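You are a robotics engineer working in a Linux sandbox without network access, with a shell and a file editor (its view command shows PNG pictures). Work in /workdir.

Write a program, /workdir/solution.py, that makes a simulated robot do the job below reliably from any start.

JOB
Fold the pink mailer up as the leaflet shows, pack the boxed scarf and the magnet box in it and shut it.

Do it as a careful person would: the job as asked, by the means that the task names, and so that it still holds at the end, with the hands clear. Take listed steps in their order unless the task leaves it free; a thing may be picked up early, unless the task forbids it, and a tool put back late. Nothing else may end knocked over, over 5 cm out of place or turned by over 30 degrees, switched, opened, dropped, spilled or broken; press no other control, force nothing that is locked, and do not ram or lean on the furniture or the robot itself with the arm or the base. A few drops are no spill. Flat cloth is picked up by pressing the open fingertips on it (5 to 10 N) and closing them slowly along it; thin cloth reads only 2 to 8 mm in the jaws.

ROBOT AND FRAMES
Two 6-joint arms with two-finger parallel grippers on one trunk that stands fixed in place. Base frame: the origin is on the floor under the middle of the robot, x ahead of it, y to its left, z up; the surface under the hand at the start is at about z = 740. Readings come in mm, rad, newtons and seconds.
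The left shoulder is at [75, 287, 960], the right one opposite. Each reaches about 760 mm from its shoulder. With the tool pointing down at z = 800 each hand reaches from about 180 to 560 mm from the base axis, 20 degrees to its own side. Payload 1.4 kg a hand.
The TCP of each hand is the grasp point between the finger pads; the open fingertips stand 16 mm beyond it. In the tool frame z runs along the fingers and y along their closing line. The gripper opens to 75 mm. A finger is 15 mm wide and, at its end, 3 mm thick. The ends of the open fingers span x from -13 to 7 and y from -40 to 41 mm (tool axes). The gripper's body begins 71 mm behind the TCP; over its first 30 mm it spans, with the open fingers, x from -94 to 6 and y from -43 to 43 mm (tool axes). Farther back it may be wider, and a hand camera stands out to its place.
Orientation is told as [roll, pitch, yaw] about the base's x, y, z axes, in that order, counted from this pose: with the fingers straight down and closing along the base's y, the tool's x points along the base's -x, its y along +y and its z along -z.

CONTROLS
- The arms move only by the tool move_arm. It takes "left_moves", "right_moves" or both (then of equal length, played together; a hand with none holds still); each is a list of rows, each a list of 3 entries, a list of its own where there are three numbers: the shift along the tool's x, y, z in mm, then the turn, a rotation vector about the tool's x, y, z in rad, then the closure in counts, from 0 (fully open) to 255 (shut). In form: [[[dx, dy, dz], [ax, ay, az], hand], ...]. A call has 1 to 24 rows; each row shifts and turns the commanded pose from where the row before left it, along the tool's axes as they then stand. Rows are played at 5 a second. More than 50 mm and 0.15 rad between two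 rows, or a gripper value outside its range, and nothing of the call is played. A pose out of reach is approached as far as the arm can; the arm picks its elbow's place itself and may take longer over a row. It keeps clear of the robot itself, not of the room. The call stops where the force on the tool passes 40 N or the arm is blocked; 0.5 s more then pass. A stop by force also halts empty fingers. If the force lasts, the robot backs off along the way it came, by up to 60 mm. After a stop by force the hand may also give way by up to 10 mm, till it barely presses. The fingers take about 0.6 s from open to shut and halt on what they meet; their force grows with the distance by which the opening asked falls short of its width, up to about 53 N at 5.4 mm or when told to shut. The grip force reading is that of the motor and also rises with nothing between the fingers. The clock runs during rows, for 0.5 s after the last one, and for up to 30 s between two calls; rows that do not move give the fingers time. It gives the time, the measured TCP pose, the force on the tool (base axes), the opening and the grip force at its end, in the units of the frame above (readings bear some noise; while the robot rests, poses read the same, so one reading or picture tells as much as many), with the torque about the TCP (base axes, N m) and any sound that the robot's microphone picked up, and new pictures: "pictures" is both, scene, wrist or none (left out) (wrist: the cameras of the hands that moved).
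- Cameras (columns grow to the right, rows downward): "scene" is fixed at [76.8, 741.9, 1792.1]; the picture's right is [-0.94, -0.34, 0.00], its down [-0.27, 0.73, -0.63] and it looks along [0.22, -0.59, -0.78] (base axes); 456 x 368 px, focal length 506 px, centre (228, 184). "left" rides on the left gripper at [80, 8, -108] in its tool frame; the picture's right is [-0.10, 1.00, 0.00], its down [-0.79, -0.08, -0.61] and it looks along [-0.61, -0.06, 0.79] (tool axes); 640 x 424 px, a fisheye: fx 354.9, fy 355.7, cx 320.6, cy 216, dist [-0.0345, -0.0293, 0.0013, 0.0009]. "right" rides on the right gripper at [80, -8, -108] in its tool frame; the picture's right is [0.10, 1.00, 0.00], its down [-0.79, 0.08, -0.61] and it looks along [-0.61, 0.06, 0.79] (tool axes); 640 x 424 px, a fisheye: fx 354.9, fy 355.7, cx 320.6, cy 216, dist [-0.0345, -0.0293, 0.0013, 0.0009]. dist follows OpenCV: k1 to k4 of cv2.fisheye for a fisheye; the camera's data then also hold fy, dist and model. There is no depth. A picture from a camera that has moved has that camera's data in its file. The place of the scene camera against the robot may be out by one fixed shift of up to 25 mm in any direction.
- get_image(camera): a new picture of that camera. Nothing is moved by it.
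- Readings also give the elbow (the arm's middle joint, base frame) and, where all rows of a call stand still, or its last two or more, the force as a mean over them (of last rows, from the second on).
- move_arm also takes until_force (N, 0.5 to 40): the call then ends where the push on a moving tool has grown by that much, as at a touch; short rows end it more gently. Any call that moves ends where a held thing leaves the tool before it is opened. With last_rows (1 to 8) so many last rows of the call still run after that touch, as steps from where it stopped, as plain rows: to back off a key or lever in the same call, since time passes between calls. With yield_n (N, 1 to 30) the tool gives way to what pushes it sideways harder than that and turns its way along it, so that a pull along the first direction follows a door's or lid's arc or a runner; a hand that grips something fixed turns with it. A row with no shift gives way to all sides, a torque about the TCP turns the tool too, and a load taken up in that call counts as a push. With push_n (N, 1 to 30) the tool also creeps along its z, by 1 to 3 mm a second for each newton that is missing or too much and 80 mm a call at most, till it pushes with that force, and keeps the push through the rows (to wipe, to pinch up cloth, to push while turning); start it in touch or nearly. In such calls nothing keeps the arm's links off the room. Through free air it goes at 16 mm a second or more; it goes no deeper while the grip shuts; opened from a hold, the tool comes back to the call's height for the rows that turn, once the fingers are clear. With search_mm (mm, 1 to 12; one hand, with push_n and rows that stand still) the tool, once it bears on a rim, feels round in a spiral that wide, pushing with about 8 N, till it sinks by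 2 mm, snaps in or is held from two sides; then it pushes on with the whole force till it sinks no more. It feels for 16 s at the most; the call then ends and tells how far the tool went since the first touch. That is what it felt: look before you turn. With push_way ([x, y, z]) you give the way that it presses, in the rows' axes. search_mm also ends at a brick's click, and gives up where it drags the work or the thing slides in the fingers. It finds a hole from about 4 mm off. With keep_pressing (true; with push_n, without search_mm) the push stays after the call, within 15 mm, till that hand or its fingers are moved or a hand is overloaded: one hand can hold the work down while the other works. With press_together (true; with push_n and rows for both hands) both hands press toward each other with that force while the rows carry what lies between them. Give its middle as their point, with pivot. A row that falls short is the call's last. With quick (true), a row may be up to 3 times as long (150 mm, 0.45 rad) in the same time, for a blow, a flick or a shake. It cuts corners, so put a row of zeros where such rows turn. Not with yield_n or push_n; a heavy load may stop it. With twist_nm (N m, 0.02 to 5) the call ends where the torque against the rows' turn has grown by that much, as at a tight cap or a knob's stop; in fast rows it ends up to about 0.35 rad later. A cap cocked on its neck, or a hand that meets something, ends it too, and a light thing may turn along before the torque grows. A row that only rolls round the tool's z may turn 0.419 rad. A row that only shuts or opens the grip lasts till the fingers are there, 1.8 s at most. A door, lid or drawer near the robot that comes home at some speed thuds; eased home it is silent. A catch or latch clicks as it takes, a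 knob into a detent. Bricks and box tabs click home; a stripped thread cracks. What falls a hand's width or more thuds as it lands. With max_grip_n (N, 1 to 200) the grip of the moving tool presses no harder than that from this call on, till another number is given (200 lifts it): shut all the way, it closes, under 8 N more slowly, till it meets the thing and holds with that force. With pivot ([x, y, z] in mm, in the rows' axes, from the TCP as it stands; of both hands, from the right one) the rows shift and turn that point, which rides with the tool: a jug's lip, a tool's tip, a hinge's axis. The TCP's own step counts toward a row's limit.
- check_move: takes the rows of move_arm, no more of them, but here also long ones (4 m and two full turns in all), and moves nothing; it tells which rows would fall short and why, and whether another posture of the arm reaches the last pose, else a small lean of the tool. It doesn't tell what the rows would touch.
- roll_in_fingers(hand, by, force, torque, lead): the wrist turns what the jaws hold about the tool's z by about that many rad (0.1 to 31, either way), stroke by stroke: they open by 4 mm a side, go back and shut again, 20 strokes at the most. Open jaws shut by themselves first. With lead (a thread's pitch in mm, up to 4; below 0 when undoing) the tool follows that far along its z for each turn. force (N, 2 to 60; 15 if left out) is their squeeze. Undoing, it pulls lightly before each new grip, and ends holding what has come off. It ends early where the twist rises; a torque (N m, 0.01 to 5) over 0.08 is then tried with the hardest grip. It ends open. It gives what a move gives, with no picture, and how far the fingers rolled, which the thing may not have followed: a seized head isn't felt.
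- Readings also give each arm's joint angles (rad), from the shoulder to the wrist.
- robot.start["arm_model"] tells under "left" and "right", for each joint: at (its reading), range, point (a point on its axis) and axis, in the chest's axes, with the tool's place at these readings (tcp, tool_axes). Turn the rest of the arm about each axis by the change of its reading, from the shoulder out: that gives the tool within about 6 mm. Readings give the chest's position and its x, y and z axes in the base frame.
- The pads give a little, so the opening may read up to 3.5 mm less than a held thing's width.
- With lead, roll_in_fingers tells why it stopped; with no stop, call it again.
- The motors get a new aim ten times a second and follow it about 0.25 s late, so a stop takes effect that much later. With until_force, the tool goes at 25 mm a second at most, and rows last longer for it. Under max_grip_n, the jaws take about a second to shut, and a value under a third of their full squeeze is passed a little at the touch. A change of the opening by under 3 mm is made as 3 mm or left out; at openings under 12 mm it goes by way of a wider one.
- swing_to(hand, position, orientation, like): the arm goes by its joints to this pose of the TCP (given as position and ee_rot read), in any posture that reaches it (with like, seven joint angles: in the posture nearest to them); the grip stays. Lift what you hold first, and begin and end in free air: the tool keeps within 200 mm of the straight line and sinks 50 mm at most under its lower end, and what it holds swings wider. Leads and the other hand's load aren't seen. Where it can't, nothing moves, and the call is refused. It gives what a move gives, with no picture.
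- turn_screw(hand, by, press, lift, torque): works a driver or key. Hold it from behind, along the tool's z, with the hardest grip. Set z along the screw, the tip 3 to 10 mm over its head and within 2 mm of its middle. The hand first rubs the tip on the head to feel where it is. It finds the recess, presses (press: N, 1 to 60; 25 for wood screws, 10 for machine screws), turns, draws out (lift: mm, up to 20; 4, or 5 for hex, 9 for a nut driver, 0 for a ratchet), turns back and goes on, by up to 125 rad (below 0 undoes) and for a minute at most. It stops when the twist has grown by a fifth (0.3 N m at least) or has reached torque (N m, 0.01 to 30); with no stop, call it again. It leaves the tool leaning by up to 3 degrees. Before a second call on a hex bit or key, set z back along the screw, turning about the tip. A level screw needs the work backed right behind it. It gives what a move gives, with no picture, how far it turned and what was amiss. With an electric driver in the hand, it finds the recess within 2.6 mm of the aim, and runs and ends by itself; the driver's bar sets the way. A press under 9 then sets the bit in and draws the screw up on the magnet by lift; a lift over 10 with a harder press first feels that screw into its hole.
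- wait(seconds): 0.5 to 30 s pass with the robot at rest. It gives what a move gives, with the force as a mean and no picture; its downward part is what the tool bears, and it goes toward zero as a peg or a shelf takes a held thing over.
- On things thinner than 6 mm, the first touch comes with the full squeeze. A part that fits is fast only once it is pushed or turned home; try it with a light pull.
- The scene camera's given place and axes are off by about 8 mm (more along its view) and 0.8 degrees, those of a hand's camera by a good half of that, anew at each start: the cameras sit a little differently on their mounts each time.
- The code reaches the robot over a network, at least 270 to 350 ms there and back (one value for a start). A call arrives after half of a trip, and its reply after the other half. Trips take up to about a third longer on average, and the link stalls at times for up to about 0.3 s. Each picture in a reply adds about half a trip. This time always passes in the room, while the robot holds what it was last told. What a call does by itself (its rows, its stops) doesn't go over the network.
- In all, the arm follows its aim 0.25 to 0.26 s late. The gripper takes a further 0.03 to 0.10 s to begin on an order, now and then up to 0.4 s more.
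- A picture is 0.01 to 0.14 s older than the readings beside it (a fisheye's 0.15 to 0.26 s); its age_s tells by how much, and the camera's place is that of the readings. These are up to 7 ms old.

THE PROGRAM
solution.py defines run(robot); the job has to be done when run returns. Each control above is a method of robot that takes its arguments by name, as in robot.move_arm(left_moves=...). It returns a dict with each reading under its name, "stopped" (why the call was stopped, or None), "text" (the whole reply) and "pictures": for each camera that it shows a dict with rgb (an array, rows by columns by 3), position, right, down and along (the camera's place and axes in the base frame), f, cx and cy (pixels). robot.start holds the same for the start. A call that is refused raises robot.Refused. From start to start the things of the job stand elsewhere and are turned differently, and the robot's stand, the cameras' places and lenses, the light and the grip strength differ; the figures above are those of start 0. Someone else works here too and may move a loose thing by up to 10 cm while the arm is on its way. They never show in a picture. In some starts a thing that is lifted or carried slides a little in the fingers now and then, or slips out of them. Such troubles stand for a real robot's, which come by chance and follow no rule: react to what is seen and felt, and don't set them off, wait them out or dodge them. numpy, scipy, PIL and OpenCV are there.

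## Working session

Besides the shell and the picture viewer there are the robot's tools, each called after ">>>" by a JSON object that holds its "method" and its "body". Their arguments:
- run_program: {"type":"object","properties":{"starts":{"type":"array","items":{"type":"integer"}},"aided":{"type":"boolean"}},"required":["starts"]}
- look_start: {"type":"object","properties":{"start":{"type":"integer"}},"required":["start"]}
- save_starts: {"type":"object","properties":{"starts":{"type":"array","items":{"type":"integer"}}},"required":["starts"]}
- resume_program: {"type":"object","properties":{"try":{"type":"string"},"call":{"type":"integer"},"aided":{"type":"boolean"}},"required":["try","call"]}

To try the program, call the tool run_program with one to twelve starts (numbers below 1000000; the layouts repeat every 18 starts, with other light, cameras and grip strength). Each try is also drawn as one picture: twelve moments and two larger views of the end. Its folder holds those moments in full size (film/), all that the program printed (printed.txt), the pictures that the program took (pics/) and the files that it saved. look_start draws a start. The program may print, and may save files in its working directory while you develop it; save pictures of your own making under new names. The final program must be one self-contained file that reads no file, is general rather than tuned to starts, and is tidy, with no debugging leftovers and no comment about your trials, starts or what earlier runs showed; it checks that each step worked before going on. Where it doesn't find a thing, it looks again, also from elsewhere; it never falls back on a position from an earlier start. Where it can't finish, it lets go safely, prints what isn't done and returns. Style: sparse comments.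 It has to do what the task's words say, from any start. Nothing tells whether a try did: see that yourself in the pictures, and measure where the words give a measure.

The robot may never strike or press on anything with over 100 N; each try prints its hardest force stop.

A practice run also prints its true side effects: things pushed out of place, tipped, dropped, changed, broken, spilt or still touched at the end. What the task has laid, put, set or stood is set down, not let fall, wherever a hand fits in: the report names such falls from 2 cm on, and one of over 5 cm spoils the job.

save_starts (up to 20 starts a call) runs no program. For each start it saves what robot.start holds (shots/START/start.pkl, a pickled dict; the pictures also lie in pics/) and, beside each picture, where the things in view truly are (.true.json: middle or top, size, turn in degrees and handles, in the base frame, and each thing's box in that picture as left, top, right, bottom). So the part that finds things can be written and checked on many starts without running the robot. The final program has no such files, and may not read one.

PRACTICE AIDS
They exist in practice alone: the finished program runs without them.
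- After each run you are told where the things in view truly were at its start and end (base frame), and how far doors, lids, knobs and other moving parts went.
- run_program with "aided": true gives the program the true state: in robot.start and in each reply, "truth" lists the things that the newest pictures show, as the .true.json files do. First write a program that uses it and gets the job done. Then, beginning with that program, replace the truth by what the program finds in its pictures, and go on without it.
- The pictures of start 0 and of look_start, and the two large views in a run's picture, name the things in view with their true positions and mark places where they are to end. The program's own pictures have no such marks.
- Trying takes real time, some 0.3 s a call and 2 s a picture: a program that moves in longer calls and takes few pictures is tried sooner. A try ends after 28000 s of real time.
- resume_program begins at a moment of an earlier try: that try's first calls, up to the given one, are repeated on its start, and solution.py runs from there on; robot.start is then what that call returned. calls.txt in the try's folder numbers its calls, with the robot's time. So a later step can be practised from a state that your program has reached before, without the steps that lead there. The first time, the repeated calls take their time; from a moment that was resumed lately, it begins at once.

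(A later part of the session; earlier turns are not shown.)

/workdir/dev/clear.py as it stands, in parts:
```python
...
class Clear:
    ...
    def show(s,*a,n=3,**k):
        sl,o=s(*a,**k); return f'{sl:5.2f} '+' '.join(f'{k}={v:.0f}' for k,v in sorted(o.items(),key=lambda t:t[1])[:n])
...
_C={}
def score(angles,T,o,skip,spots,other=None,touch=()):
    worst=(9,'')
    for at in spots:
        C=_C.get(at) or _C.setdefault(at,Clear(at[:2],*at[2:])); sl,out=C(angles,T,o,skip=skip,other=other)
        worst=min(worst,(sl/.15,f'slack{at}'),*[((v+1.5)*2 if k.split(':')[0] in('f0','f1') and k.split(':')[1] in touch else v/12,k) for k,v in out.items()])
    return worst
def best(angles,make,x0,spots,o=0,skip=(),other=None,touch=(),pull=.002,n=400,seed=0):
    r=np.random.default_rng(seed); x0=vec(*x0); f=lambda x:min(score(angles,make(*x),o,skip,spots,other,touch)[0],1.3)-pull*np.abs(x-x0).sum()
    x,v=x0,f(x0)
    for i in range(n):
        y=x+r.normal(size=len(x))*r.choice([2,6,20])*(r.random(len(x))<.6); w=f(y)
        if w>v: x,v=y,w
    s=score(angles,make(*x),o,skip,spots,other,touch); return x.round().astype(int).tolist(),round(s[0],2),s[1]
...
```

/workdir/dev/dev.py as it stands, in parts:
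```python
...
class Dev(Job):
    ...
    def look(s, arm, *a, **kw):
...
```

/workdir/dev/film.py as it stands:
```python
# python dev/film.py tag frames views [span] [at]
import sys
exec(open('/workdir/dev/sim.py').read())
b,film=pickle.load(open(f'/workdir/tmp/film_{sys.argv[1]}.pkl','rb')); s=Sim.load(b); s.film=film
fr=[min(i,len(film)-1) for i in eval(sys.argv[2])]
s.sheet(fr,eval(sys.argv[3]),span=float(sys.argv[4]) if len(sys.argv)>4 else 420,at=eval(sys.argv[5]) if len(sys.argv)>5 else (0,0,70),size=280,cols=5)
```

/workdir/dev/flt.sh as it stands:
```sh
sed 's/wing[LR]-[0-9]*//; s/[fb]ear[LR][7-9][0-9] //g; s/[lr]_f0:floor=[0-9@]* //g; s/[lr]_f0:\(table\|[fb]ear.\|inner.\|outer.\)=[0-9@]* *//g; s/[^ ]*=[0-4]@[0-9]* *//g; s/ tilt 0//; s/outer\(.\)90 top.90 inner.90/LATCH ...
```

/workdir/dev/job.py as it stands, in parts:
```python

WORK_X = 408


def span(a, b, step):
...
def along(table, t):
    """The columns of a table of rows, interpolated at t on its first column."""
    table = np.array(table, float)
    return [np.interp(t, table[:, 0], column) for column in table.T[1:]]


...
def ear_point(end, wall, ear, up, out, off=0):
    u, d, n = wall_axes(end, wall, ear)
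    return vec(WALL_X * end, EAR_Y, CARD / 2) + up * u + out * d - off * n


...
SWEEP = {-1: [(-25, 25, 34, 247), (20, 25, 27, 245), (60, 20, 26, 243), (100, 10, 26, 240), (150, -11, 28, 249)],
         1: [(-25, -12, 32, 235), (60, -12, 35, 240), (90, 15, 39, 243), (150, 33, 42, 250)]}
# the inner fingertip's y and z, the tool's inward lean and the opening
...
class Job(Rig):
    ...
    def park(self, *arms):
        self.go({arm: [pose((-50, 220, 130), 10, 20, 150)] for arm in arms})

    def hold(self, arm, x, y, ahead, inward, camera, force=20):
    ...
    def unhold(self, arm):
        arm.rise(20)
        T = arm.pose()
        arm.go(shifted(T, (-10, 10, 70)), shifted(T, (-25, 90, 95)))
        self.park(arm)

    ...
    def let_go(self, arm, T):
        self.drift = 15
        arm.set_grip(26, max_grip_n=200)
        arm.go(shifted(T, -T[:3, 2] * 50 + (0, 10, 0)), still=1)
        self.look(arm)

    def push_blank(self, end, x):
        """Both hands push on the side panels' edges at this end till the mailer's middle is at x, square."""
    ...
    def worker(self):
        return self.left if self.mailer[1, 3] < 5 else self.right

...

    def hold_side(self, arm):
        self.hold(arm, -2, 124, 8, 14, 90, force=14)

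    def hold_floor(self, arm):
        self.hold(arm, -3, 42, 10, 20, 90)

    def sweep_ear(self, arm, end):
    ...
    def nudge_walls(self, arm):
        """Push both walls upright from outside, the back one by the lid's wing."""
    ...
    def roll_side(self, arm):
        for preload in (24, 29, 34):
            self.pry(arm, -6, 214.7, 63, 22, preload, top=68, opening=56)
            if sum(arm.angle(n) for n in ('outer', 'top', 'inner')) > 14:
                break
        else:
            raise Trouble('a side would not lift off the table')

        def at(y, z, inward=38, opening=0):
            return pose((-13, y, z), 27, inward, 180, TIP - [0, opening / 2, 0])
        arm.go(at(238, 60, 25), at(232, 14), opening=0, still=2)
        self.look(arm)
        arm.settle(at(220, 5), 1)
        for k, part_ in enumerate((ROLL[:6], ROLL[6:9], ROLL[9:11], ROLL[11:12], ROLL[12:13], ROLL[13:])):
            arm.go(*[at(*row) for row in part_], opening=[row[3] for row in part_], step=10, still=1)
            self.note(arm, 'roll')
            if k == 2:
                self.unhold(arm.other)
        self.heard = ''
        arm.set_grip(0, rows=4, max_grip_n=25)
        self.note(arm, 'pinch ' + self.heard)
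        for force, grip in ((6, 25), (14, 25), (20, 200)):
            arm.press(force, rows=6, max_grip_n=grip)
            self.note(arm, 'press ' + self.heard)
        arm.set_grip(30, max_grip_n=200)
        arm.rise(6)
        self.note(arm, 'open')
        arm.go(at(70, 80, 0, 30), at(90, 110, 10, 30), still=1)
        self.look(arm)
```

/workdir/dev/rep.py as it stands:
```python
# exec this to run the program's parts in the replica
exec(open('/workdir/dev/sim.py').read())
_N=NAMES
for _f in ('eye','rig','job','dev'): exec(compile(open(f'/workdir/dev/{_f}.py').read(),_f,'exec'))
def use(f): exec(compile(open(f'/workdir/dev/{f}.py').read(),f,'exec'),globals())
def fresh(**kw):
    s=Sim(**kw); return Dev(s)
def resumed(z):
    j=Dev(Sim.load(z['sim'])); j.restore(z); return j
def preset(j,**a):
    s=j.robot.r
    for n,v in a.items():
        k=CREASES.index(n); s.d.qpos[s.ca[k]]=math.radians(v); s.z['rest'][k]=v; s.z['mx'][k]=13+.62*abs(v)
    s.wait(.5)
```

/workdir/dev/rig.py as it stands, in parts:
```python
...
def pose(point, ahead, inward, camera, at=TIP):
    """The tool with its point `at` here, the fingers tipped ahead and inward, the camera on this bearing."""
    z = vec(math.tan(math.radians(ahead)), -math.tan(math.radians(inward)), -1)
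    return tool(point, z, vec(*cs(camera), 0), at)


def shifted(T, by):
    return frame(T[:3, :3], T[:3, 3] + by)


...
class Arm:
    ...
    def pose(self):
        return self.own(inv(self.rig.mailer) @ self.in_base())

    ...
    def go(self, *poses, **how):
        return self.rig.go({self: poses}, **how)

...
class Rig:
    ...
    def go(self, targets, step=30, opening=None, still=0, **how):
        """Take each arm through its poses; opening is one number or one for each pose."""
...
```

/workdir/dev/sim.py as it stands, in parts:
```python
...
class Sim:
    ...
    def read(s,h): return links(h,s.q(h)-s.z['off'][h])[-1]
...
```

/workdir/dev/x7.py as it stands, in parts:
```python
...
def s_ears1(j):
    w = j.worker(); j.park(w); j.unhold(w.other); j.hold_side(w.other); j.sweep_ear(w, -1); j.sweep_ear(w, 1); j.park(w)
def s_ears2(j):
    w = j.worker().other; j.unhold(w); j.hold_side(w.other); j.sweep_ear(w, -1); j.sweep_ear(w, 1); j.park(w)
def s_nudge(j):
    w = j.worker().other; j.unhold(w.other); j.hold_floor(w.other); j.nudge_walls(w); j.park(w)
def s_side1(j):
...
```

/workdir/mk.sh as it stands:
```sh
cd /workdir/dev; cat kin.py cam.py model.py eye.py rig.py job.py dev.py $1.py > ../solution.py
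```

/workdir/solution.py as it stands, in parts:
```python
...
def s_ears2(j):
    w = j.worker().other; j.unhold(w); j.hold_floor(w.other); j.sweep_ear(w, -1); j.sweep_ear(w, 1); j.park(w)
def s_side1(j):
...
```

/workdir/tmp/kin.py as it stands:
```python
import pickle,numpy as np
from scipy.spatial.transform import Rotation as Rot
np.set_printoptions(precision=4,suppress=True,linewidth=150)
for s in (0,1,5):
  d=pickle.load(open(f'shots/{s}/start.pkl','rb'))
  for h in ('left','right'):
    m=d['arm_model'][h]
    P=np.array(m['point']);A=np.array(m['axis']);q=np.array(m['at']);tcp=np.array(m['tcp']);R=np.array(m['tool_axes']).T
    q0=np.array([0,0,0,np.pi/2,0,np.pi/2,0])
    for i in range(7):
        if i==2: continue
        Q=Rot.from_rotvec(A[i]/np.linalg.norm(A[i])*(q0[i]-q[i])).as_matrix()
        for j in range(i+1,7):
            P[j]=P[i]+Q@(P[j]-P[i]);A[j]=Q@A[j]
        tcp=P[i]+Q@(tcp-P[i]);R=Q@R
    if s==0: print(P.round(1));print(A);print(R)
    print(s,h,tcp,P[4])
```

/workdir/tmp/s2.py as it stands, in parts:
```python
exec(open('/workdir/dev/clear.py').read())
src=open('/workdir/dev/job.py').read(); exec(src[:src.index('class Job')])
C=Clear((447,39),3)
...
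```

```bash
cd /workdir; cat dev/kin.py dev/cam.py dev/eye.py; ls runs | tail -30
```

```text
import math
import re
import numpy as np
import cv2
from scipy.optimize import least_squares
from scipy.spatial.transform import Rotation as Rot

R0 = np.diag([-1.0, 1.0, -1.0])
SIDE = {'left': 1, 'right': -1}
LIMITS = np.array([[-2.583, 3.019], [-1.536, 2.059], [0.035, 3.054],
                   [-1.536, 1.536], [0.035, 3.107], [-2.059, 2.059]])
FORE, FORE_UP = math.hypot(245, 60), math.atan2(60, 245)


def vec(*a):
    return np.array(a, float)


def unit(v):
    return np.asarray(v, float) / np.linalg.norm(v)


def rm(v):
    return cv2.Rodrigues(np.asarray(v, float))[0]


def rv(R):
    return Rot.from_matrix(R).as_rotvec()


def rx(deg):
    return rm([math.radians(deg), 0, 0])


def ry(deg):
    return rm([0, math.radians(deg), 0])


def rz(deg):
    return rm([0, 0, math.radians(deg)])


def frame(R=np.eye(3), p=(0, 0, 0)):
    T = np.eye(4)
    T[:3, :3], T[:3, 3] = R, p
    return T


def inv(T):
    return frame(T[:3, :3].T, -T[:3, :3].T @ T[:3, 3])


def apply(T, pts):
    return np.asarray(pts, float) @ T[:3, :3].T + T[:3, 3]


def links(hand, q):
    """Shoulder, elbow, wrist and wrist-centre points and the tool's pose at these joint angles."""
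    s = SIDE[hand]
    R = rm([0, 0, -s * q[0]])
    shoulder = vec(60, 300 * s, 960) + R @ [20, 0, 0]
    R = R @ rm([0, q[1], 0])
    elbow = shoulder + R @ [0, 0, 264]
    R = R @ rm([0, q[2] - math.pi / 2, 0])
    wrist = elbow + R @ [245, 0, 60]
    R = R @ rm([0, q[3], 0])
    centre = wrist + R @ [74, 0, 0]
    R = R @ rm([0, 0, s * (q[4] - math.pi / 2)]) @ rm([-s * q[5], 0, 0]) @ ry(90)
    return shoulder, elbow, wrist, centre, frame(R, centre + R @ [44, 0, 166.3])


def joints(hand, T):
    """Joint angles for a tool pose and their least distance from a limit (below 0: out of reach)."""
    s = SIDE[hand]
    R = T[:3, :3]
    w = T[:3, 3] - R @ [44, 0, 166.3] - [60, 300 * s, 960]
    az = math.atan2(w[1], w[0])
    L = rm([0, 0, -az]) @ R
    z = L[:, 2]
    pitch = math.atan2(-z[2], z[0])
    yaw = math.asin(np.clip(z[1], -1, 1))
    x = (rm([0, pitch, 0]) @ rm([0, 0, yaw])).T @ L[:, 0]
    roll = math.atan2(x[1], -x[2])
    r = math.hypot(w[0], w[1]) - 20 - 74 * math.cos(pitch)
    h = w[2] + 74 * math.sin(pitch)
    d = math.hypot(r, h)
    c = (d * d - 264 ** 2 - FORE ** 2) / (2 * 264 * FORE)
    bend = math.acos(np.clip(c, -1, 1))
    q1 = math.atan2(r, h) - math.atan2(FORE * math.sin(bend), 264 + FORE * math.cos(bend))
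    q2 = bend + FORE_UP
    q = vec(-s * az, q1, q2, pitch - q1 - q2 + math.pi / 2, math.pi / 2 + s * yaw, -s * roll)
    slack = min((q - LIMITS[:, 0]).min(), (LIMITS[:, 1] - q).min(), (508 - d) / 100)
    return q, slack


class View:
    """A picture with its lens and its place as the robot reads it."""

    def __init__(self, pic):
        self.rgb = np.asarray(pic['rgb'])
        self.f = vec(pic['f'], pic.get('fy', pic['f']))
        self.c = vec(pic['cx'], pic['cy'])
        self.dist = pic.get('dist') if pic.get('model') == 'fisheye' else None
        u, _, vt = np.linalg.svd(np.c_[pic['right'], pic['down'], pic['along']])
        self.pose = frame(u @ vt, pic['position'])

    def bend(self, t):
        k, u = self.dist, t * t
        return t * (1 + u * (k[0] + u * (k[1] + u * (k[2] + u * k[3]))))

    def project(self, p):
        if self.dist is None:
            return p[..., :2] / np.maximum(p[..., 2:], 1) * self.f + self.c
        r = np.hypot(p[..., 0], p[..., 1]) + 1e-9
        t = np.minimum(np.arctan2(r, p[..., 2]), 1.45)
        return p[..., :2] * (self.bend(t) / r)[..., None] * self.f + self.c

    def rays(self, px):
        m = (np.asarray(px, float) - self.c) / self.f
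        if self.dist is None:
            d = np.concatenate([m, np.ones_like(m[..., :1])], -1)
            return d / np.linalg.norm(d, axis=-1, keepdims=True)
        r = np.hypot(m[..., 0], m[..., 1]) + 1e-9
        grid = np.linspace(0, 1.45, 600)
        t = np.interp(r, self.bend(grid), grid)
        return np.concatenate([m * (np.sin(t) / r)[..., None], np.cos(t)[..., None]], -1)


NAMES = list(PANELS)
SLOTS = [vec((17.6 * a, 79.3 * b, 1), (38.9 * a, 79.3 * b, 1), (38.9 * a, 83.5 * b, 1), (17.6 * a, 83.5 * b, 1))
         for a in (1, -1) for b in (1, -1)]


def rim_samples(pitch=4.5):
    """Rows of panel, x, y, outward normal, and the panel across a crease (-1 at a cut edge, -2 at a slot)."""
    rows = []
    loops = [(name, vec(*PANELS[name][3]), 1) for name in NAMES] + [('floor', slot, -1) for slot in SLOTS]
    for name, loop, sense in loops:
        ends = np.roll(loop, -1, 0)
        turn = sense * np.sign((loop[:, 0] * ends[:, 1] - loop[:, 1] * ends[:, 0]).sum())
        near = [n for n in NAMES if name == PANELS[n][0] or n == PANELS[name][0]]
        for a, b in zip(loop, ends):
            d = b[:2] - a[:2]
            out, count = unit([d[1], -d[0]]) * turn, max(1, round(np.linalg.norm(d) / pitch))
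            for k in range(count):
                p = a[:2] + d * (k + .5) / count
                across = [NAMES.index(n) for n in near if not a[2] and
                          cv2.pointPolygonTest(np.float32(PANELS[n][3])[:, :2].copy(), tuple(p + out), False) > 0]
                rows.append([NAMES.index(name), *p, *out, across[0] if across else -1 if sense > 0 else -2])
    return np.array(rows)


def half_planes():
    out = np.tile(vec(0, 0, -1), (len(NAMES), 12, 1))
    for k, name in enumerate(NAMES):
        hull = cv2.convexHull(np.float32(PANELS[name][3])[:, :2].copy())[:, 0].astype(float)
        for i, (a, b) in enumerate(zip(hull, np.roll(hull, -1, 0))):
            n = unit([b[1] - a[1], a[0] - b[0]])
            out[k, i] = *n, -n @ a
    return out


def lineage(name):
    return [] if name == 'floor' else [name] + lineage(PANELS[name][0])


RIM, BOUNDS = rim_samples(), half_planes()
OWNER, ACROSS = RIM[:, 0].astype(int), RIM[:, 5].astype(int)
MOVES = np.array([[c in lineage(n) for c in CREASES] for n in NAMES])


def crossings(eye, points, F):
    """For each panel, how far beyond each point (mm) the sight line meets it; nan where it misses."""
    e = np.einsum('kji,kj->ki', F[:, :3, :3], eye - F[:, :3, 3]) - [0, 0, CARD / 2]
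    far = np.linalg.norm(points - eye, axis=1)
    d = ((points - eye) / far[:, None]) @ F[:, :3, :3]
    t = -e[:, None, 2] / (d[..., 2] + 1e-9)
    at = e[:, None, :2] + d[..., :2] * t[..., None]
    inside = (at @ BOUNDS[:, :, :2].transpose(0, 2, 1) + BOUNDS[:, None, :, 2]).max(-1) < 0
    return np.where(inside & (t > 0), t - far, np.nan)


def strip(img, at, normal, steps):
    P = (at[:, None] + normal[:, None] * steps[:, None]).astype('float32')
    return cv2.remap(img, P[..., 0], P[..., 1], cv2.INTER_LINEAR)


class Sight:
    """Fits the camera's place and the crease angles to the mailer's edges in one picture."""

    def __init__(self, view):
        self.view = view
        rgb = cv2.GaussianBlur(view.rgb.astype('float32'), (0, 0), .7)
        dark = cv2.morphologyEx((view.rgb.max(-1) < 80).astype('uint8'), cv2.MORPH_OPEN, np.ones((7, 7)))
        dark = cv2.dilate(dark, np.ones((7, 7)))
        dark[:3], dark[-3:], dark[:, :3], dark[:, -3:] = 1, 1, 1, 1
        self.layers = np.dstack([rgb[..., 0] - rgb[..., 1], rgb[..., 1], 1 - dark]).astype('float32')

    def outline(self, camera, angles):
        """The rim samples that should show as edges, their places and what lies behind them."""
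        F = np.array(list(fold(dict(zip(CREASES, angles))).values()))
        eye, R = camera[:3, 3], F[OWNER, :3, :3]
        height = np.einsum('ki,ki->k', F[:, :3, 2], eye - F[:, :3, 3]) - CARD / 2
        local = np.c_[RIM[:, 1:3], CARD * (height[OWNER] > 0)]
        P = np.einsum('nij,nj->ni', R, local) + F[OWNER, :3, 3]
        out = np.einsum('nij,nj->ni', R[:, :, :2], RIM[:, 3:5])
        along = np.cross(out, R[:, :, 2])
        ray = P - eye
        far = np.linalg.norm(ray, axis=1)
        side = np.cross(along, ray)
        side *= (np.sign((side * out).sum(1)) / np.linalg.norm(side, axis=1))[:, None]
        keep = (ACROSS < 0) | (height[OWNER] * height[ACROSS] < 0)
        keep &= (abs(height[OWNER]) > .1 * far) & (ray @ camera[:3, 2] > .3 * far)
        i = np.flatnonzero(keep)
        inner = crossings(eye, P[i] - .8 * out[i], F)
        inner[OWNER[i], np.arange(len(i))] = np.nan
        i = i[~(inner < 1).any(0)]
        beyond = crossings(eye, P[i] + 2.5 * side[i], F)
        clear = ~(beyond < -3).any(0)
        bare = np.isnan(beyond).all(0) | (ACROSS[i] == -2)
        faced = (ACROSS[i] == -1) & ((ray[i] * out[i]).sum(1) < -.35 * far[i])
        i, bare, faced = i[clear], bare[clear], faced[clear]
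        return i, local[i], along[i], side[i], bare | faced

    def place(self, camera, angles, i, local):
        F = np.array(list(fold(dict(zip(CREASES, angles))).values()))
        P = np.einsum('nij,nj->ni', F[OWNER[i], :3, :3], local) + F[OWNER[i], :3, 3]
        return F, P, self.view.project(apply(inv(camera), P))

    def match(self, camera, angles, reach):
        i, local, along, side, pink = self.outline(camera, angles)
        _, P, at = self.place(camera, angles, i, local)
        t, s = (self.view.project(apply(inv(camera), P + d)) - at for d in (along, side))
        n = np.c_[-t[:, 1], t[:, 0]] / (np.linalg.norm(t, axis=1)[:, None] + 1e-9)
        n *= np.sign((n * s).sum(1))[:, None]
        steps = np.arange(-reach - 1, reach + 1.01, .5)
        g = strip(self.layers, at, n, steps)
        drop = g[:, :-4] - g[:, 4:]
        edge = np.where(pink[:, None], drop[..., 0] / 14, np.hypot(drop[..., 0], drop[..., 1]) / 9)
        edge *= (g[:, 2:-2, 2] > .9) & (g[:, :-4, 0] > 12)
        k = np.clip((np.sqrt(np.maximum(edge, 0)) * (1 - .4 * (steps[2:-2] / reach) ** 2)).argmax(1), 1, edge.shape[1] - 2)
        lo, mid, hi = (edge[np.arange(len(i)), k + d] for d in (-1, 0, 1))
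        off = steps[2:-2][k] + .5 * np.clip((hi - lo) / (2 * (2 * mid - hi - lo) + 1e-6), -.5, .5)
        shown = g[:, len(steps) // 2, 2] > .9
        return i, local, n, at + n * off[:, None], off, (mid > 1) * np.where(pink, 1, .5), shown * np.where(pink, 1, .5)

    def fit(self, camera, angles, loose, spread, reaches):
        """loose: how far the fingertip may be out (mm); spread: the same for each angle (degrees)."""
        first, guess = camera, angles
        sigma = np.r_[[loose * .004] * 3, [loose] * 3, spread]
        for reach in reaches:
            i, local, n, found, _, weight, _ = self.match(camera, angles, reach)
            for _ in range(3):
                F, P, at = self.place(camera, angles, i, local)
                r = ((at - found) * n).sum(1)
                grad = np.stack([((self.view.project(apply(inv(camera), P + d)) - at) * n).sum(1)
                                 for d in np.eye(3) * .1], 1) * 10
                axes = np.array([F[k + 1, :3, :3] @ [*PANELS[c][2], 0] for k, c in enumerate(CREASES)])
                hinges = np.array([apply(F[k + 1], [*PANELS[c][1], CARD / 2]) for k, c in enumerate(CREASES)])
                bend = np.cross(P, grad) @ axes.T - grad @ np.cross(axes, hinges).T
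                J = np.c_[-np.cross(P - camera[:3, 3], grad), -grad, np.radians(bend) * MOVES[OWNER[i]]]
                w = weight / (1 + (r / (reach / 5)) ** 2) / (reach / 2) ** 2
                error = np.r_[rv(camera[:3, :3] @ first[:3, :3].T), camera[:3, 3] - first[:3, 3], angles - guess]
                H = J.T @ (J * w[:, None]) + np.diag(sigma ** -2)
                x = np.linalg.solve(H, -J.T @ (r * w) - error / sigma ** 2)
                camera, angles = frame(rm(x[:3]) @ camera[:3, :3], camera[:3, 3] + x[3:6]), angles + x[6:]
        i, _, _, _, off, weight, shown = self.match(camera, angles, 3)
        hits = weight * (abs(off) < 1.3)
        return dict(camera=camera, angles=angles, doubt=np.sqrt(np.diag(np.linalg.inv(H)))[6:],
                    hits=np.bincount(OWNER[i], hits, len(NAMES)), shown=np.bincount(OWNER[i], shown, len(NAMES)))


def nominal_lens(s):
    along = unit([-.6088, -.0596 * s, .7911])
    right = unit([-.0975 * s, .9952, 0])
    right = unit(right - along * (right @ along))
    return frame(np.c_[right, np.cross(along, right), along], [80, 7.8 * s + 1, -107.5])


def finger_outline(opening):
    corners = vec((9.1, 21.6, -58), (9.1, 21.4, -52), (9.1, 6, -15.2), (9.1, 1.44, 10.75), (9.1, -.9, 10.75),
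                  (-2.9, -.9, 10.75), (-32.8, .15, -25))
    rows = []
    for s in (1, -1):
        V = (corners + [0, opening / 2, 0]) * [1, s, 1]
        for a, b, n in zip(V, V[1:], (3, 14, 10, 1, 4, 14) if opening > 30 else (3, 14, 10, 1)):
            rows += [np.r_[a + (b - a) * (k + 1) / (n + 1), unit(b - a) * s] for k in range(n)]
    return np.array(rows)


def find_lens(s, shots):
    """The camera's place on the gripper, from the fingers' outline in (picture, opening) pairs."""
    base = nominal_lens(s)

    def lens(x):
        return frame(rm(x[:3] * .002) @ base[:3, :3], base[:3, 3] + x[3:])

    def shown(view, rows, x):
        at = view.project(apply(inv(lens(x)), rows[:, :3]))
        t = view.project(apply(inv(lens(x)), rows[:, :3] + rows[:, 3:])) - at
        n = np.c_[-t[:, 1], t[:, 0]] / np.linalg.norm(t, axis=1)[:, None]
        return at + n * .55, n

    def misfit(x, matches):
        return np.concatenate([((shown(view, rows, x)[0] - found) * n).sum(1) * good
                               for view, rows, found, n, good in matches] + [x * .25])

    x = np.zeros(6)
    for reach in (26, 14, 8, 5, 3):
        matches, steps = [], np.arange(-reach, reach + .01, .25)
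        for view, opening in shots:
            rows = finger_outline(opening)
            at, n = shown(view, rows, x)
            g = strip(cv2.GaussianBlur(view.rgb.astype('float32'), (0, 0), .7), at, n, steps)
            rise = g[:, 6:] - g[:, :-6]
            edge = np.linalg.norm(rise, axis=-1) * (rise.sum(-1) > 0)
            matches.append((view, rows, at + n * steps[3:-3][edge.argmax(1)][:, None], n, edge.max(1) > 20))
        x = least_squares(misfit, x, loss='soft_l1', f_scale=reach / 8, args=(matches,)).x
    return lens(x)
006_start5
007_start5
008_start5
009_start0
009_start1
009_start9
010_start1
010_start15
010_start17
010_start3
011_start1
011_start15
011_start3
012_start1
012_start15
012_start3
013_start1
013_start3
014_start13
014_start2
015_start2
016_start2
017_start2
017_start5
017_start7
017_start8
018_start0
018_start13
018_start7
018_start9
```

View /workdir/start0/pics/000_scene.png

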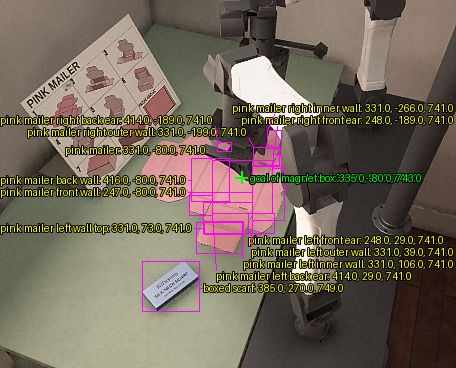

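```bash
cd /workdir; python - <<'E'
import re
p='dev/job.py'; s=open(p).read()
s=s.replace('''        arm.go(shifted(T, -T[:3, 2] * 50 + (0, 10, 0)), still=1)
        self.look(arm)
''','''        arm.go(shifted(T, -T[:3, 2] * 50 + (0, 10, 0)), still=1)
        self.look(arm)
        arm.go(shifted(T, -T[:3, 2] * 70 + (-15, 35, 20)))
''')
s=s.replace('''    def hold_side(self, arm):
        self.hold(arm, -2, 124, 8, 14, 90, force=14)

    def hold_floor(self, arm):
        self.hold(arm, -3, 42, 10, 20, 90)
''','''    def hold_floor(self, arm):
        self.hold(arm, 4, 50, 8, 21, 90)
''')
s=s.replace('''            if k == 2:
                self.unhold(arm.other)
''','''            if k == UNHOLD:
                self.unhold(arm.other)
''')
s=s.replace("WORK_X = 408\n","WORK_X = 408\nUNHOLD = 5\n")
open(p,'w').write(s)
p='dev/x7.py'; s=open(p).read()
s=s.replace("w = j.worker(); j.park(w); j.unhold(w.other); j.hold_side(w.other); j.sweep_ear","w = j.worker(); j.park(w); j.unhold(w.other); j.hold_floor(w.other); j.sweep_ear")
s=s.replace("j.unhold(w); j.hold_side(w.other);","j.unhold(w); j.hold_floor(w.other);")
s=s.replace("w = j.worker().other; j.unhold(w.other); j.hold_floor(w.other); j.nudge_walls(w)","w = j.worker().other; j.nudge_walls(w)")
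open(p,'w').write(s)
E
time SHOW='===|hits|!' python dev/var.py x7 - s_side2 abcd | sh dev/flt.sh
```

```text
a === s_back call 46 t 68 back79 lid3 bearL-9  bearR-27
a    hits GAP cam-fing-1_2=39@84 GAP cam-rail=39@85 l_f2:wingL=18@152
a === s_square call 64 t 90 back79 lid3 bearL-9  bearR-27
a    hits GAP fing-1_2-fing1_2=17@359 GAP fing-1_2-rail=8@365 l_f1:fearL=16@414 
a === s_fover call 114 t 167 front85 back83 lid3 fearL-8 bearL-9  fearR-30 bearR-27
a    hits l_f2:wingL=7@517 l_f2:bearL=19@517
a === s_ears2 call 168 t 266 front85 back83 lid3  bearR81
a === s_nudge call 178 t 289 front85 back83 lid3  bearR81
a === s_side1 call 210 t 337 front86 back84 lid3  LATCHR
a    hits GAP fing-1_2-fing1_1=25@1098 GAP fing-1_2-rail=23@1104 GAP fing1_2-rail=37@1109 r_f1:outerR=6@1122 r_f1:innerR=10@1138
a === s_side2 call 247 t 393 front85 back84 lid3 LATCHL  LATCHR
a    hits GAP fing-1_1-fing1_2=23@1285 GAP fing-1_2-fing1_2=27@1286 GAP rail-fing1_2=22@1292 GAP rail-fing-1_2=34@1295 
b === s_back call 64 t 90 back80 lid2 bearL-28 bearR-10 
b    hits r_f2:wingR=18@219
b === s_square call 81 t 111 back80 lid2 bearL-28 bearR-10 
b    hits GAP fing-1_2-fing1_2=10@429 r_f0:front=9@418 GAP rail-fing1_2=6@431 
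b === s_fover call 132 t 189 front88 back86 lid2 fearL-30 bearL-28 fearR-9 bearR-10 
b    hits r_f2:wingR=12@586 r_f2:bearR=21@587
b    hits GAP rail-cam=39@720 
b === s_ears2 call 185 t 287 front88 back87 lid2 
b === s_nudge call 195 t 311 front88 back87 lid2 
b    hits l_f0:front=7@1000 
b === s_side1 call 227 t 359 front88 back87 lid2 LATCHL 
b    hits GAP fing-1_1-fing1_2=24@1166 GAP fing-1_2-fing1_2=25@1169 GAP rail-fing1_2=22@1172 GAP rail-fing-1_2=33@1177 l_f1:outerL=8@1191 l_f1:innerL=8@12
b === s_side2 call 265 t 417 front88 back86 lid2 LATCHL LATCHR 
b    hits GAP fing-1_2-fing1_1=24@1359 GAP fing-1_2-fing1_2=26@1361 GAP fing-1_2-rail=23@1366 r_f1:innerR=8@1404
c === s_back call 47 t 70 back80 bearL-12  bearR-31
c    hits l_f1:bearL=9@114 l_f2:wingL=24@194
c === s_square call 49 t 73 back80 bearL-12  bearR-31
c    hits GAP fing-1_2-fing1_2=14@313 GAP fing-1_2-rail=11@315 
c === s_fover call 99 t 150 front84 back86 fearL-7 bearL-12  fearR-32 bearR-31
c    hits l_f2:wingL=17@470 l_f2:bearL=22@470
c === s_ears2 call 153 t 249 front84 back87  bearR87
c === s_nudge call 163 t 272 front84 back87  bearR87
c    hits r_f0:front=8@888 
c === s_side1 call 195 t 320 front85 back87  LATCHR
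c    hits GAP fing-1_2-fing1_1=25@1053 GAP fing-1_2-fing1_2=26@1055 GAP fing-1_2-rail=23@1059 GAP fing1_2-rail=40@1064 r_f1:outerR=5@1077 r_f1:innerR=9@109
c === s_side2 call 233 t 378 front84 back86 LATCHL  LATCHR
c    hits r_f2:innerR=6@1151 GAP fing-1_1-fing1_2=26@1243 GAP fing-1_2-fing1_2=26@1245 GAP rail-fing1_2=23@1250 GAP rail-fing-1_2=34@1253 l_f1:innerL=8@128
d === s_back call 47 t 69 back80 bearL-30 bearR-12 
d    hits r_f2:wingR=16@154
d === s_square call 49 t 72 back80 bearL-30 bearR-12 
d    hits GAP fing-1_2-fing1_2=14@307 GAP rail-fing1_2=8@312 r_f1:fearR=11@363
d === s_fover call 99 t 149 front84 back86 fearL-31 bearL-30 fearR-7 bearR-12 
d    hits r_f2:wingR=5@465 r_f2:bearR=23@464
d === s_ears2 call 153 t 247 front84 back87 wingL37 
d    hits l_rail:wingL=6@822
d === s_nudge call 163 t 270 front84 back87 wingL37 
d === s_side1 call 195 t 319 front82 back77 lid5 outerL87 topL47 innerL100 wingL66 
d    hits l_f2:wingL=6@1072 GAP fing-1_1-fing1_2=23@1043 l_rail:wingL=20@1046 GAP fing-1_2-fing1_2=25@1046 GAP rail-fing1_2=24@1050 GAP rail-fing-1_2=34@10
d    ! 196 stopped in row 13 (left) by force
d === TROUBLE the left arm does not reach [ 4. 50.  9.] ['hold_floor', 'hold', 'settle', 'within_reach'] front81 back78 lid2 outerL89 topL58 innerL122 wingL66 
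d    hits l_f1:front=29@1117 l_f1:outerL=64@1116
real	2m55.942s
user	5m38.292s
sys	0m0.264s
```

```bash
cd /workdir; python dev/film.py d "[455,460,464,470,476,810,816,822,828,834]" "[(0,25),(-90,10)]" 480 "(20,0,90)"; grep -n -e ' f4[4-8][0-9]' -e ' f8[0-4][0-9]' tmp/d.txt | cut -c1-200
```

```text
42: 88 f449 r turn 120 tip [-38.6  98.3  37.8] o 2.9 F [-10.9, -6.4, 7.9] front120 back80 bearL-30 fearR-18 bearR-12 wingR-29 M [401.  79.] -2 tilt 0
43: 89 f457 r turn 145 tip [-26.7  97.   32.8] o 3.8 F [-13.3, -9.1, 12.6] front139 back80 fearL-23 bearL-30 fearR-27 bearR-12 wingR-29 M [403.  80.] -2 tilt 0
44: 90 f461 r turn 155 tip [-24.2  95.8  32.4] o 5.9 F [-15.9, -9.4, 16.5] front144 back80 fearL-59 bearL-30 fearR-32 bearR-12 wingR-29 M [404.  80.] -2 tilt 0
45: 91 f465 r turn 165 tip [-18.7  93.3  41.2] o 6.7 F [-22.7, -15.1, 29.7] front144 back82 lid-3 fearL-62 bearL-22 fearR-35 bearR-18 wingR-41 M [407.  82.] -2 tilt 6
46: 92 f475 r turn 130 tip [-29.1  93.1  35.4] o 2.9 F [10.0, 5.5, -1.5] front128 back80 fearL-31 bearL-30 fearR-19 bearR-12 wingR-29 M [408.  82.] -4 tilt 0
47: 93 f485 r turn 97 tip [-47.2  95.2  41. ] o 2.9 F [9.5, 7.7, -6.2] front96 back80 fearL-31 bearL-30 fearR-9 bearR-12 wingR-29 M [408.  80.] -4 tilt 0
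68: 148 f826 l swept tip [34.5 57.8 17.9] o 0 F [-2.0, 8.6, 5.0] front84 back89 fearL92 bearL144 wingL72 fearR88 bearR85 wingR-29 M [410.  85.] -3 tilt 0
```

View /workdir/tmp/a.png

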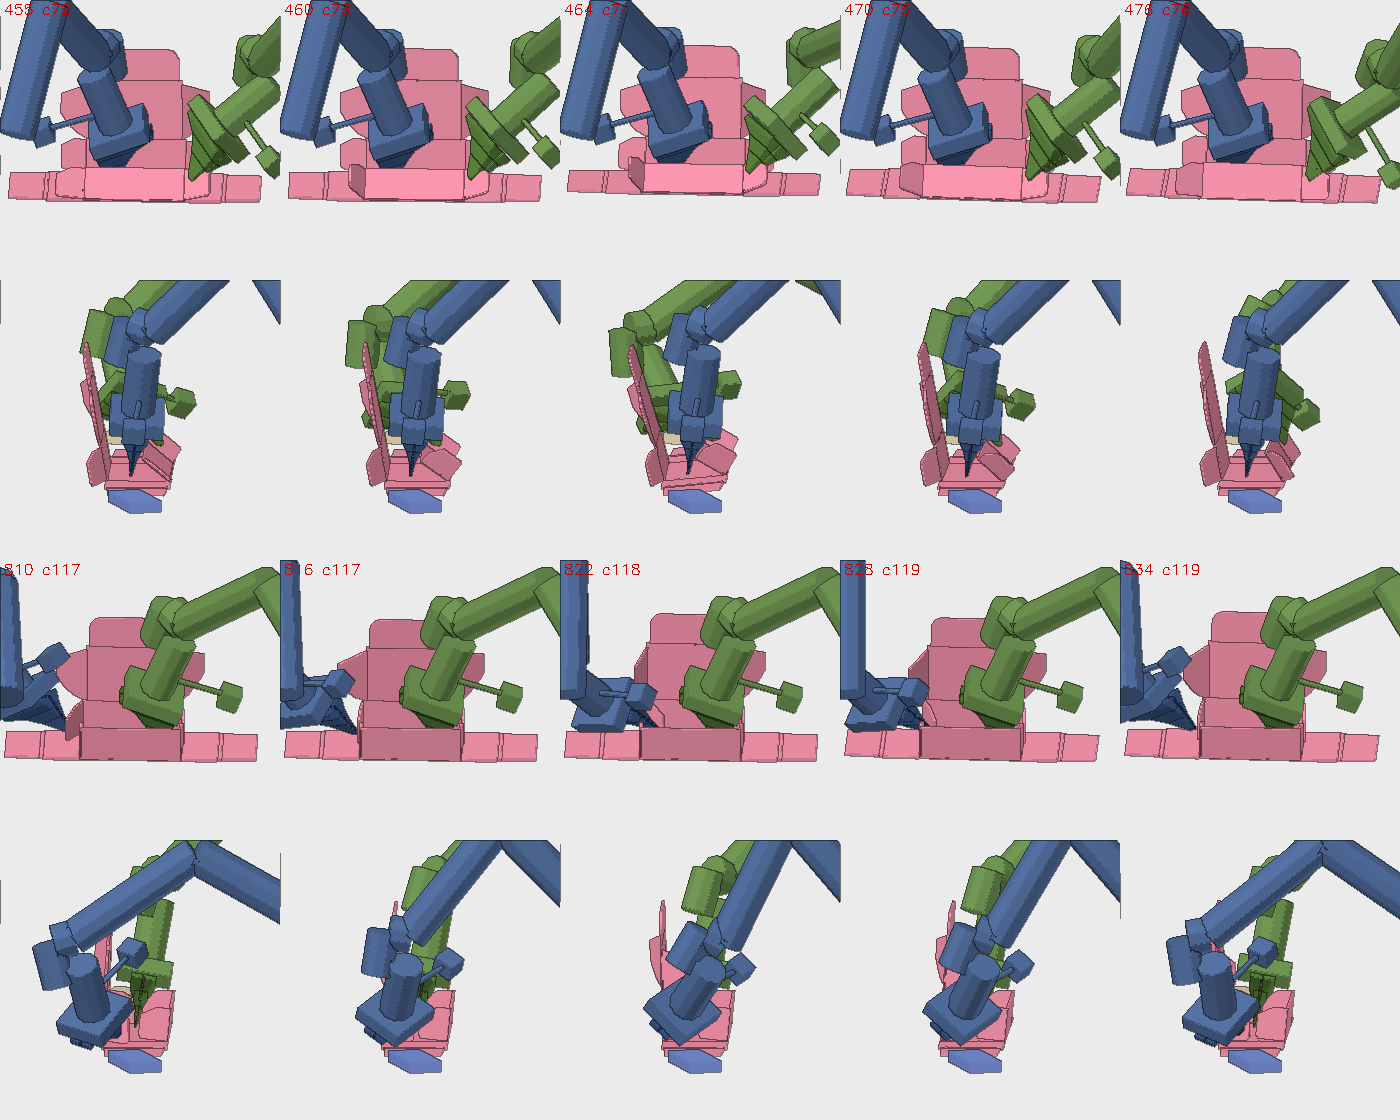

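```bash
cd /workdir; cat > tmp/c1.py <<'E'
exec(open('/workdir/dev/clear.py').read()); exec(open('/workdir/dev/job.py').read())
for ang in (-25,0,20,40,60,75,90,110,130,150):
  for back in (84,):
    A=dict(front=85,back=back,fearL=88,bearL=max(ang,0),wingL=0)
    mk=lambda a,i,c: pose(ear_point(1,86,ang,16,37,4.5),a,i,c)
    x0=along(SWEEP[1],ang)
    spots=[(400,-130),(410,130),(400,0),(410,85,-3),(400,130)]
    print(ang,np.round(x0),score(A,mk(*x0),0,(('f0','bearL'),('f1','bearL')),spots,touch=('bearL',)), best(A,mk,x0,spots,skip=(('f0','bearL'),('f1','bearL')),n=150))
    C=_C[(410,85,-3)]; print('    ',C.show(A,mk(*x0),n=5))
E
python tmp/c1.py
```

```text
-25 [-12.  32. 235.] (np.float64(0.5902027802423155), 'cam:wingL') ([1, 17, 226], np.float64(1.2), 'f0:table')
      0.13 cam:wingL=7 f0:table=12 f2:table=14 f1:table=19 f2:bearL=22
0 [-12.  33. 236.] (np.float64(1.040895766817459), 'f0:outerL') ([-8, 17, 235], np.float64(1.25), 'f0:table')
      0.27 f0:bearL=-3 f1:bearL=1 f0:outerL=12 f0:table=13 f2:table=14
20 [-12.  34. 238.] (np.float64(0.9598489747063228), 'f0:outerL') ([-12, 20, 240], np.float64(1.3), 'f0:table')
      0.39 f0:bearL=-3 f1:bearL=5 f0:outerL=12 f2:table=13 f0:table=14
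40 [-12.  34. 239.] (np.float64(1.0205219284295481), 'f0:outerL') ([-12, 28, 237], np.float64(1.31), 'f0:table')
      0.45 f0:bearL=-2 f0:outerL=12 f2:table=13 f0:table=15 f0:topL=15
60 [-12.  35. 240.] (np.float64(0.9860285877489393), 'f2:table') ([-16, 28, 258], np.float64(1.35), 'f0:table')
      0.51 f0:bearL=-1 f2:table=12 rail:wingL=12 f0:outerL=13 f0:table=16
75 [  2.  37. 242.] (np.float64(0.6265570849442282), 'rail:wingL') ([12, 37, 242], np.float64(1.39), 'f0:table')
      0.89 f0:bearL=-1 rail:wingL=8 f0:outerL=13 f2:table=16 f0:table=16
90 [ 15.  39. 243.] (np.float64(1.388078202728045), 'f0:table') ([15, 39, 243], np.float64(1.39), 'f0:table')
      0.85 f0:bearL=-1 f0:table=17 f2:innerL=17 rail:table=17 f0:fearL=17
110 [ 21.  40. 245.] (np.float64(0.954296809357099), 'f0:fearL') ([19, 43, 236], np.float64(1.09), 'f0:fearL')
      0.85 f0:bearL=0 f0:fearL=11 rail:table=15 f2:innerL=17 f0:table=17
130 [ 27.  41. 248.] (np.float64(0.4719791613826792), 'f1:fearL') ([24, 43, 245], np.float64(0.85), 'rail:wingL')
      0.86 f0:bearL=2 f1:fearL=6 f2:fearL=7 rail:table=13 rail:wingL=14
150 [ 33.  42. 250.] (np.float64(0.16709217247695174), 'f2:fearL') ([33, 47, 242], np.float64(0.55), 'rail:wingL')
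      0.82 f0:bearL=2 f2:fearL=2 rail:wingL=10 rail:table=10 f0:back=12
```

```bash
cd /workdir; cat > tmp/c1.py <<'E'
exec(open('/workdir/dev/clear.py').read()); exec(open('/workdir/dev/job.py').read())
SWEEP[1]=[(-25,-4,26,232),(20,-4,30,238),(50,8,36,240),(75,19,39,243),(100,25,42,243),(150,35,44,246)]
for ang in (-25,0,20,35,50,60,75,90,110,130,150):
    A=dict(front=85,back=86,fearL=88,bearL=max(ang,0),wingL=0)
    mk=lambda a,i,c: pose(ear_point(1,86,ang,16,37,4.5),a,i,c)
    x0=along(SWEEP[1],ang)
    spots=[(400,-130),(410,130),(400,0),(410,85,-3),(400,130)]
    print(ang,np.round(x0),score(A,mk(*x0),0,(('f0','bearL'),('f1','bearL')),spots,touch=('bearL',)))
    C=_C[(410,85,-3)]; print('    ',C.show(A,mk(*x0),n=7))
E
python tmp/c1.py
```

```text
-25 [ -4.  26. 232.] (np.float64(0.947421573182178), 'cam:wingL')
      0.42 f0:bearL=10 cam:wingL=11 f0:table=13 f2:bearL=19 stalk:wingL=22
0 [ -4.  28. 235.] (np.float64(1.1789806718483002), 'f0:table')
      0.57 f0:bearL=-5 f1:bearL=-0 f0:table=14 f2:bearL=21 cam:wingL=24
20 [ -4.  30. 238.] (np.float64(1.2386218281266652), 'f0:table')
      0.63 f0:bearL=-3 f1:bearL=2 f0:table=15 f2:bearL=22 f1:table=25 f2:table=25
35 [  2.  33. 239.] (np.float64(1.2867351930030766), 'f0:table')
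      0.83 f0:bearL=-3 f1:bearL=5 f0:table=15 f2:bearL=23 f2:table=23 f1:table=25
50 [  8.  36. 240.] (np.float64(0.9070606103815674), 'rail:wingL')
      0.90 f0:bearL=-2 rail:wingL=11 f0:table=16 f2:table=22 rail:table=22 f1:table=24
60 [ 12.  37. 241.] (np.float64(1.3258773611276269), 'rail:wingL')
      0.88 f0:bearL=-2 rail:wingL=16 f0:table=16 rail:table=21 f2:table=22 f2:innerL=22 f1:table=25
75 [ 19.  39. 243.] (np.float64(1.393021827201384), 'f0:table')
      0.85 f0:bearL=-1 f0:table=17 rail:table=18 f2:innerL=19 f2:table=22 rail:wingL=22 f1:table=25
90 [ 23.  41. 243.] (np.float64(1.3219327490587967), 'rail:table')
      0.83 f0:bearL=-1 rail:table=16 f0:fearL=16 f0:table=17 f2:innerL=18 f2:table=21 rail:wingL=23
110 [ 27.  42. 244.] (np.float64(0.812490518081297), 'f1:fearL')
      0.82 f0:bearL=0 f1:fearL=10 f0:fearL=10 rail:table=14 f0:table=17 f2:innerL=17 f2:fearL=19
130 [ 31.  43. 245.] (np.float64(0.40902611417313023), 'f1:fearL')
      0.84 f0:bearL=2 f1:fearL=5 f2:fearL=7 rail:table=12 f0:fearL=13 rail:wingL=14 f0:table=17
150 [ 35.  44. 246.] (np.float64(0.24208945562538667), 'f2:fearL')
      0.83 f0:bearL=1 f2:fearL=3 rail:wingL=7 f0:back=10 rail:table=10 f1:back=15 f0:table=16
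```

```bash
cd /workdir; python - <<'E'
p='dev/job.py'; s=open(p).read()
s=s.replace("1: [(-25, -12, 32, 235), (60, -12, 35, 240), (90, 15, 39, 243), (150, 33, 42, 250)]}","1: [(-25, -4, 26, 232), (20, -2, 30, 238), (50, 13, 36, 240), (100, 25, 42, 243), (150, 35, 44, 246)]}")
open(p,'w').write(s)
E
time SHOW='===|hits|!' python dev/var.py x7 s_fover s_side2 dc | sh dev/flt.sh; sh mk.sh x7
```

```text
d === s_ears2 call 151 t 244 front84 back87 
d    hits l_cam:wingL=9@300 
d === s_nudge call 161 t 267 front84 back87 
d === s_side1 call 193 t 315 front84 back87 LATCHL 
d    hits GAP fing-1_1-fing1_2=21@539 GAP fing-1_2-fing1_2=22@540 GAP rail-fing1_2=20@546 GAP rail-fing-1_2=39@551 l_f1:outerL=12@564 l_f1:innerL=9@580
d === s_side2 call 231 t 373 front85 back87 LATCHL LATCHR 
d    hits GAP fing-1_2-fing1_1=23@730 GAP fing-1_2-fing1_2=25@732 GAP fing-1_2-rail=22@738 GAP fing1_2-rail=30@740 r_f1:innerR=8@770
c === s_ears2 call 152 t 247 front84 back87  bearR86
c    hits r_cam:wingR=9@304 
c === s_nudge call 162 t 270 front84 back87  bearR86
c    hits r_f0:front=9@379 
c === s_side1 call 194 t 318 front85 back87  LATCHR
c    hits r_f1:innerR=10@583 GAP fing-1_2-fing1_1=21@543 GAP fing-1_2-fing1_2=22@545 GAP fing-1_2-rail=20@549 GAP fing1_2-rail=37@554 r_f1:outerR=7@567
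c === s_side2 call 232 t 375 front84 back86 LATCHL  LATCHR
c    hits GAP fing-1_1-fing1_2=24@733 GAP fing-1_2-fing1_2=25@735 GAP rail-fing1_2=22@741 l_f1:innerL=5@778
real	0m46.981s
user	1m27.851s
sys	0m0.126s
```

```bash
cd /workdir; python dev/film.py d "[288,292,296,300,304]" "[(0,25),(-90,10),(0,89)]" 480 "(20,60,90)"; grep -n -e ' f[23][0-9][0-9]' tmp/d.txt | cut -c1-200
```

```text
13: 138 f274 l swept tip [-38.4  56.3  18.7] o 0 F [-6.1, 3.4, 3.0] front79 back87 fearL161 bearL-30 fearR88 bearR85 wingR-29 M [407.  84.] -3 tilt 0
16: 146 f325 l swept tip [31.8 53.4 20.1] o 0 F [-6.2, 4.1, 6.6] front84 back86 fearL91 bearL148 fearR88 bearR85 wingR-29 M [407.  85.] -3 tilt 0
21: 153 f376 l nudged tip [-58.1  70.2  45.1] o 0 F [-8.7, -1.2, 4.2] front92 back87 fearL91 bearL84 fearR88 bearR85 wingR-29 M [407.  85.] -3 tilt 0
```

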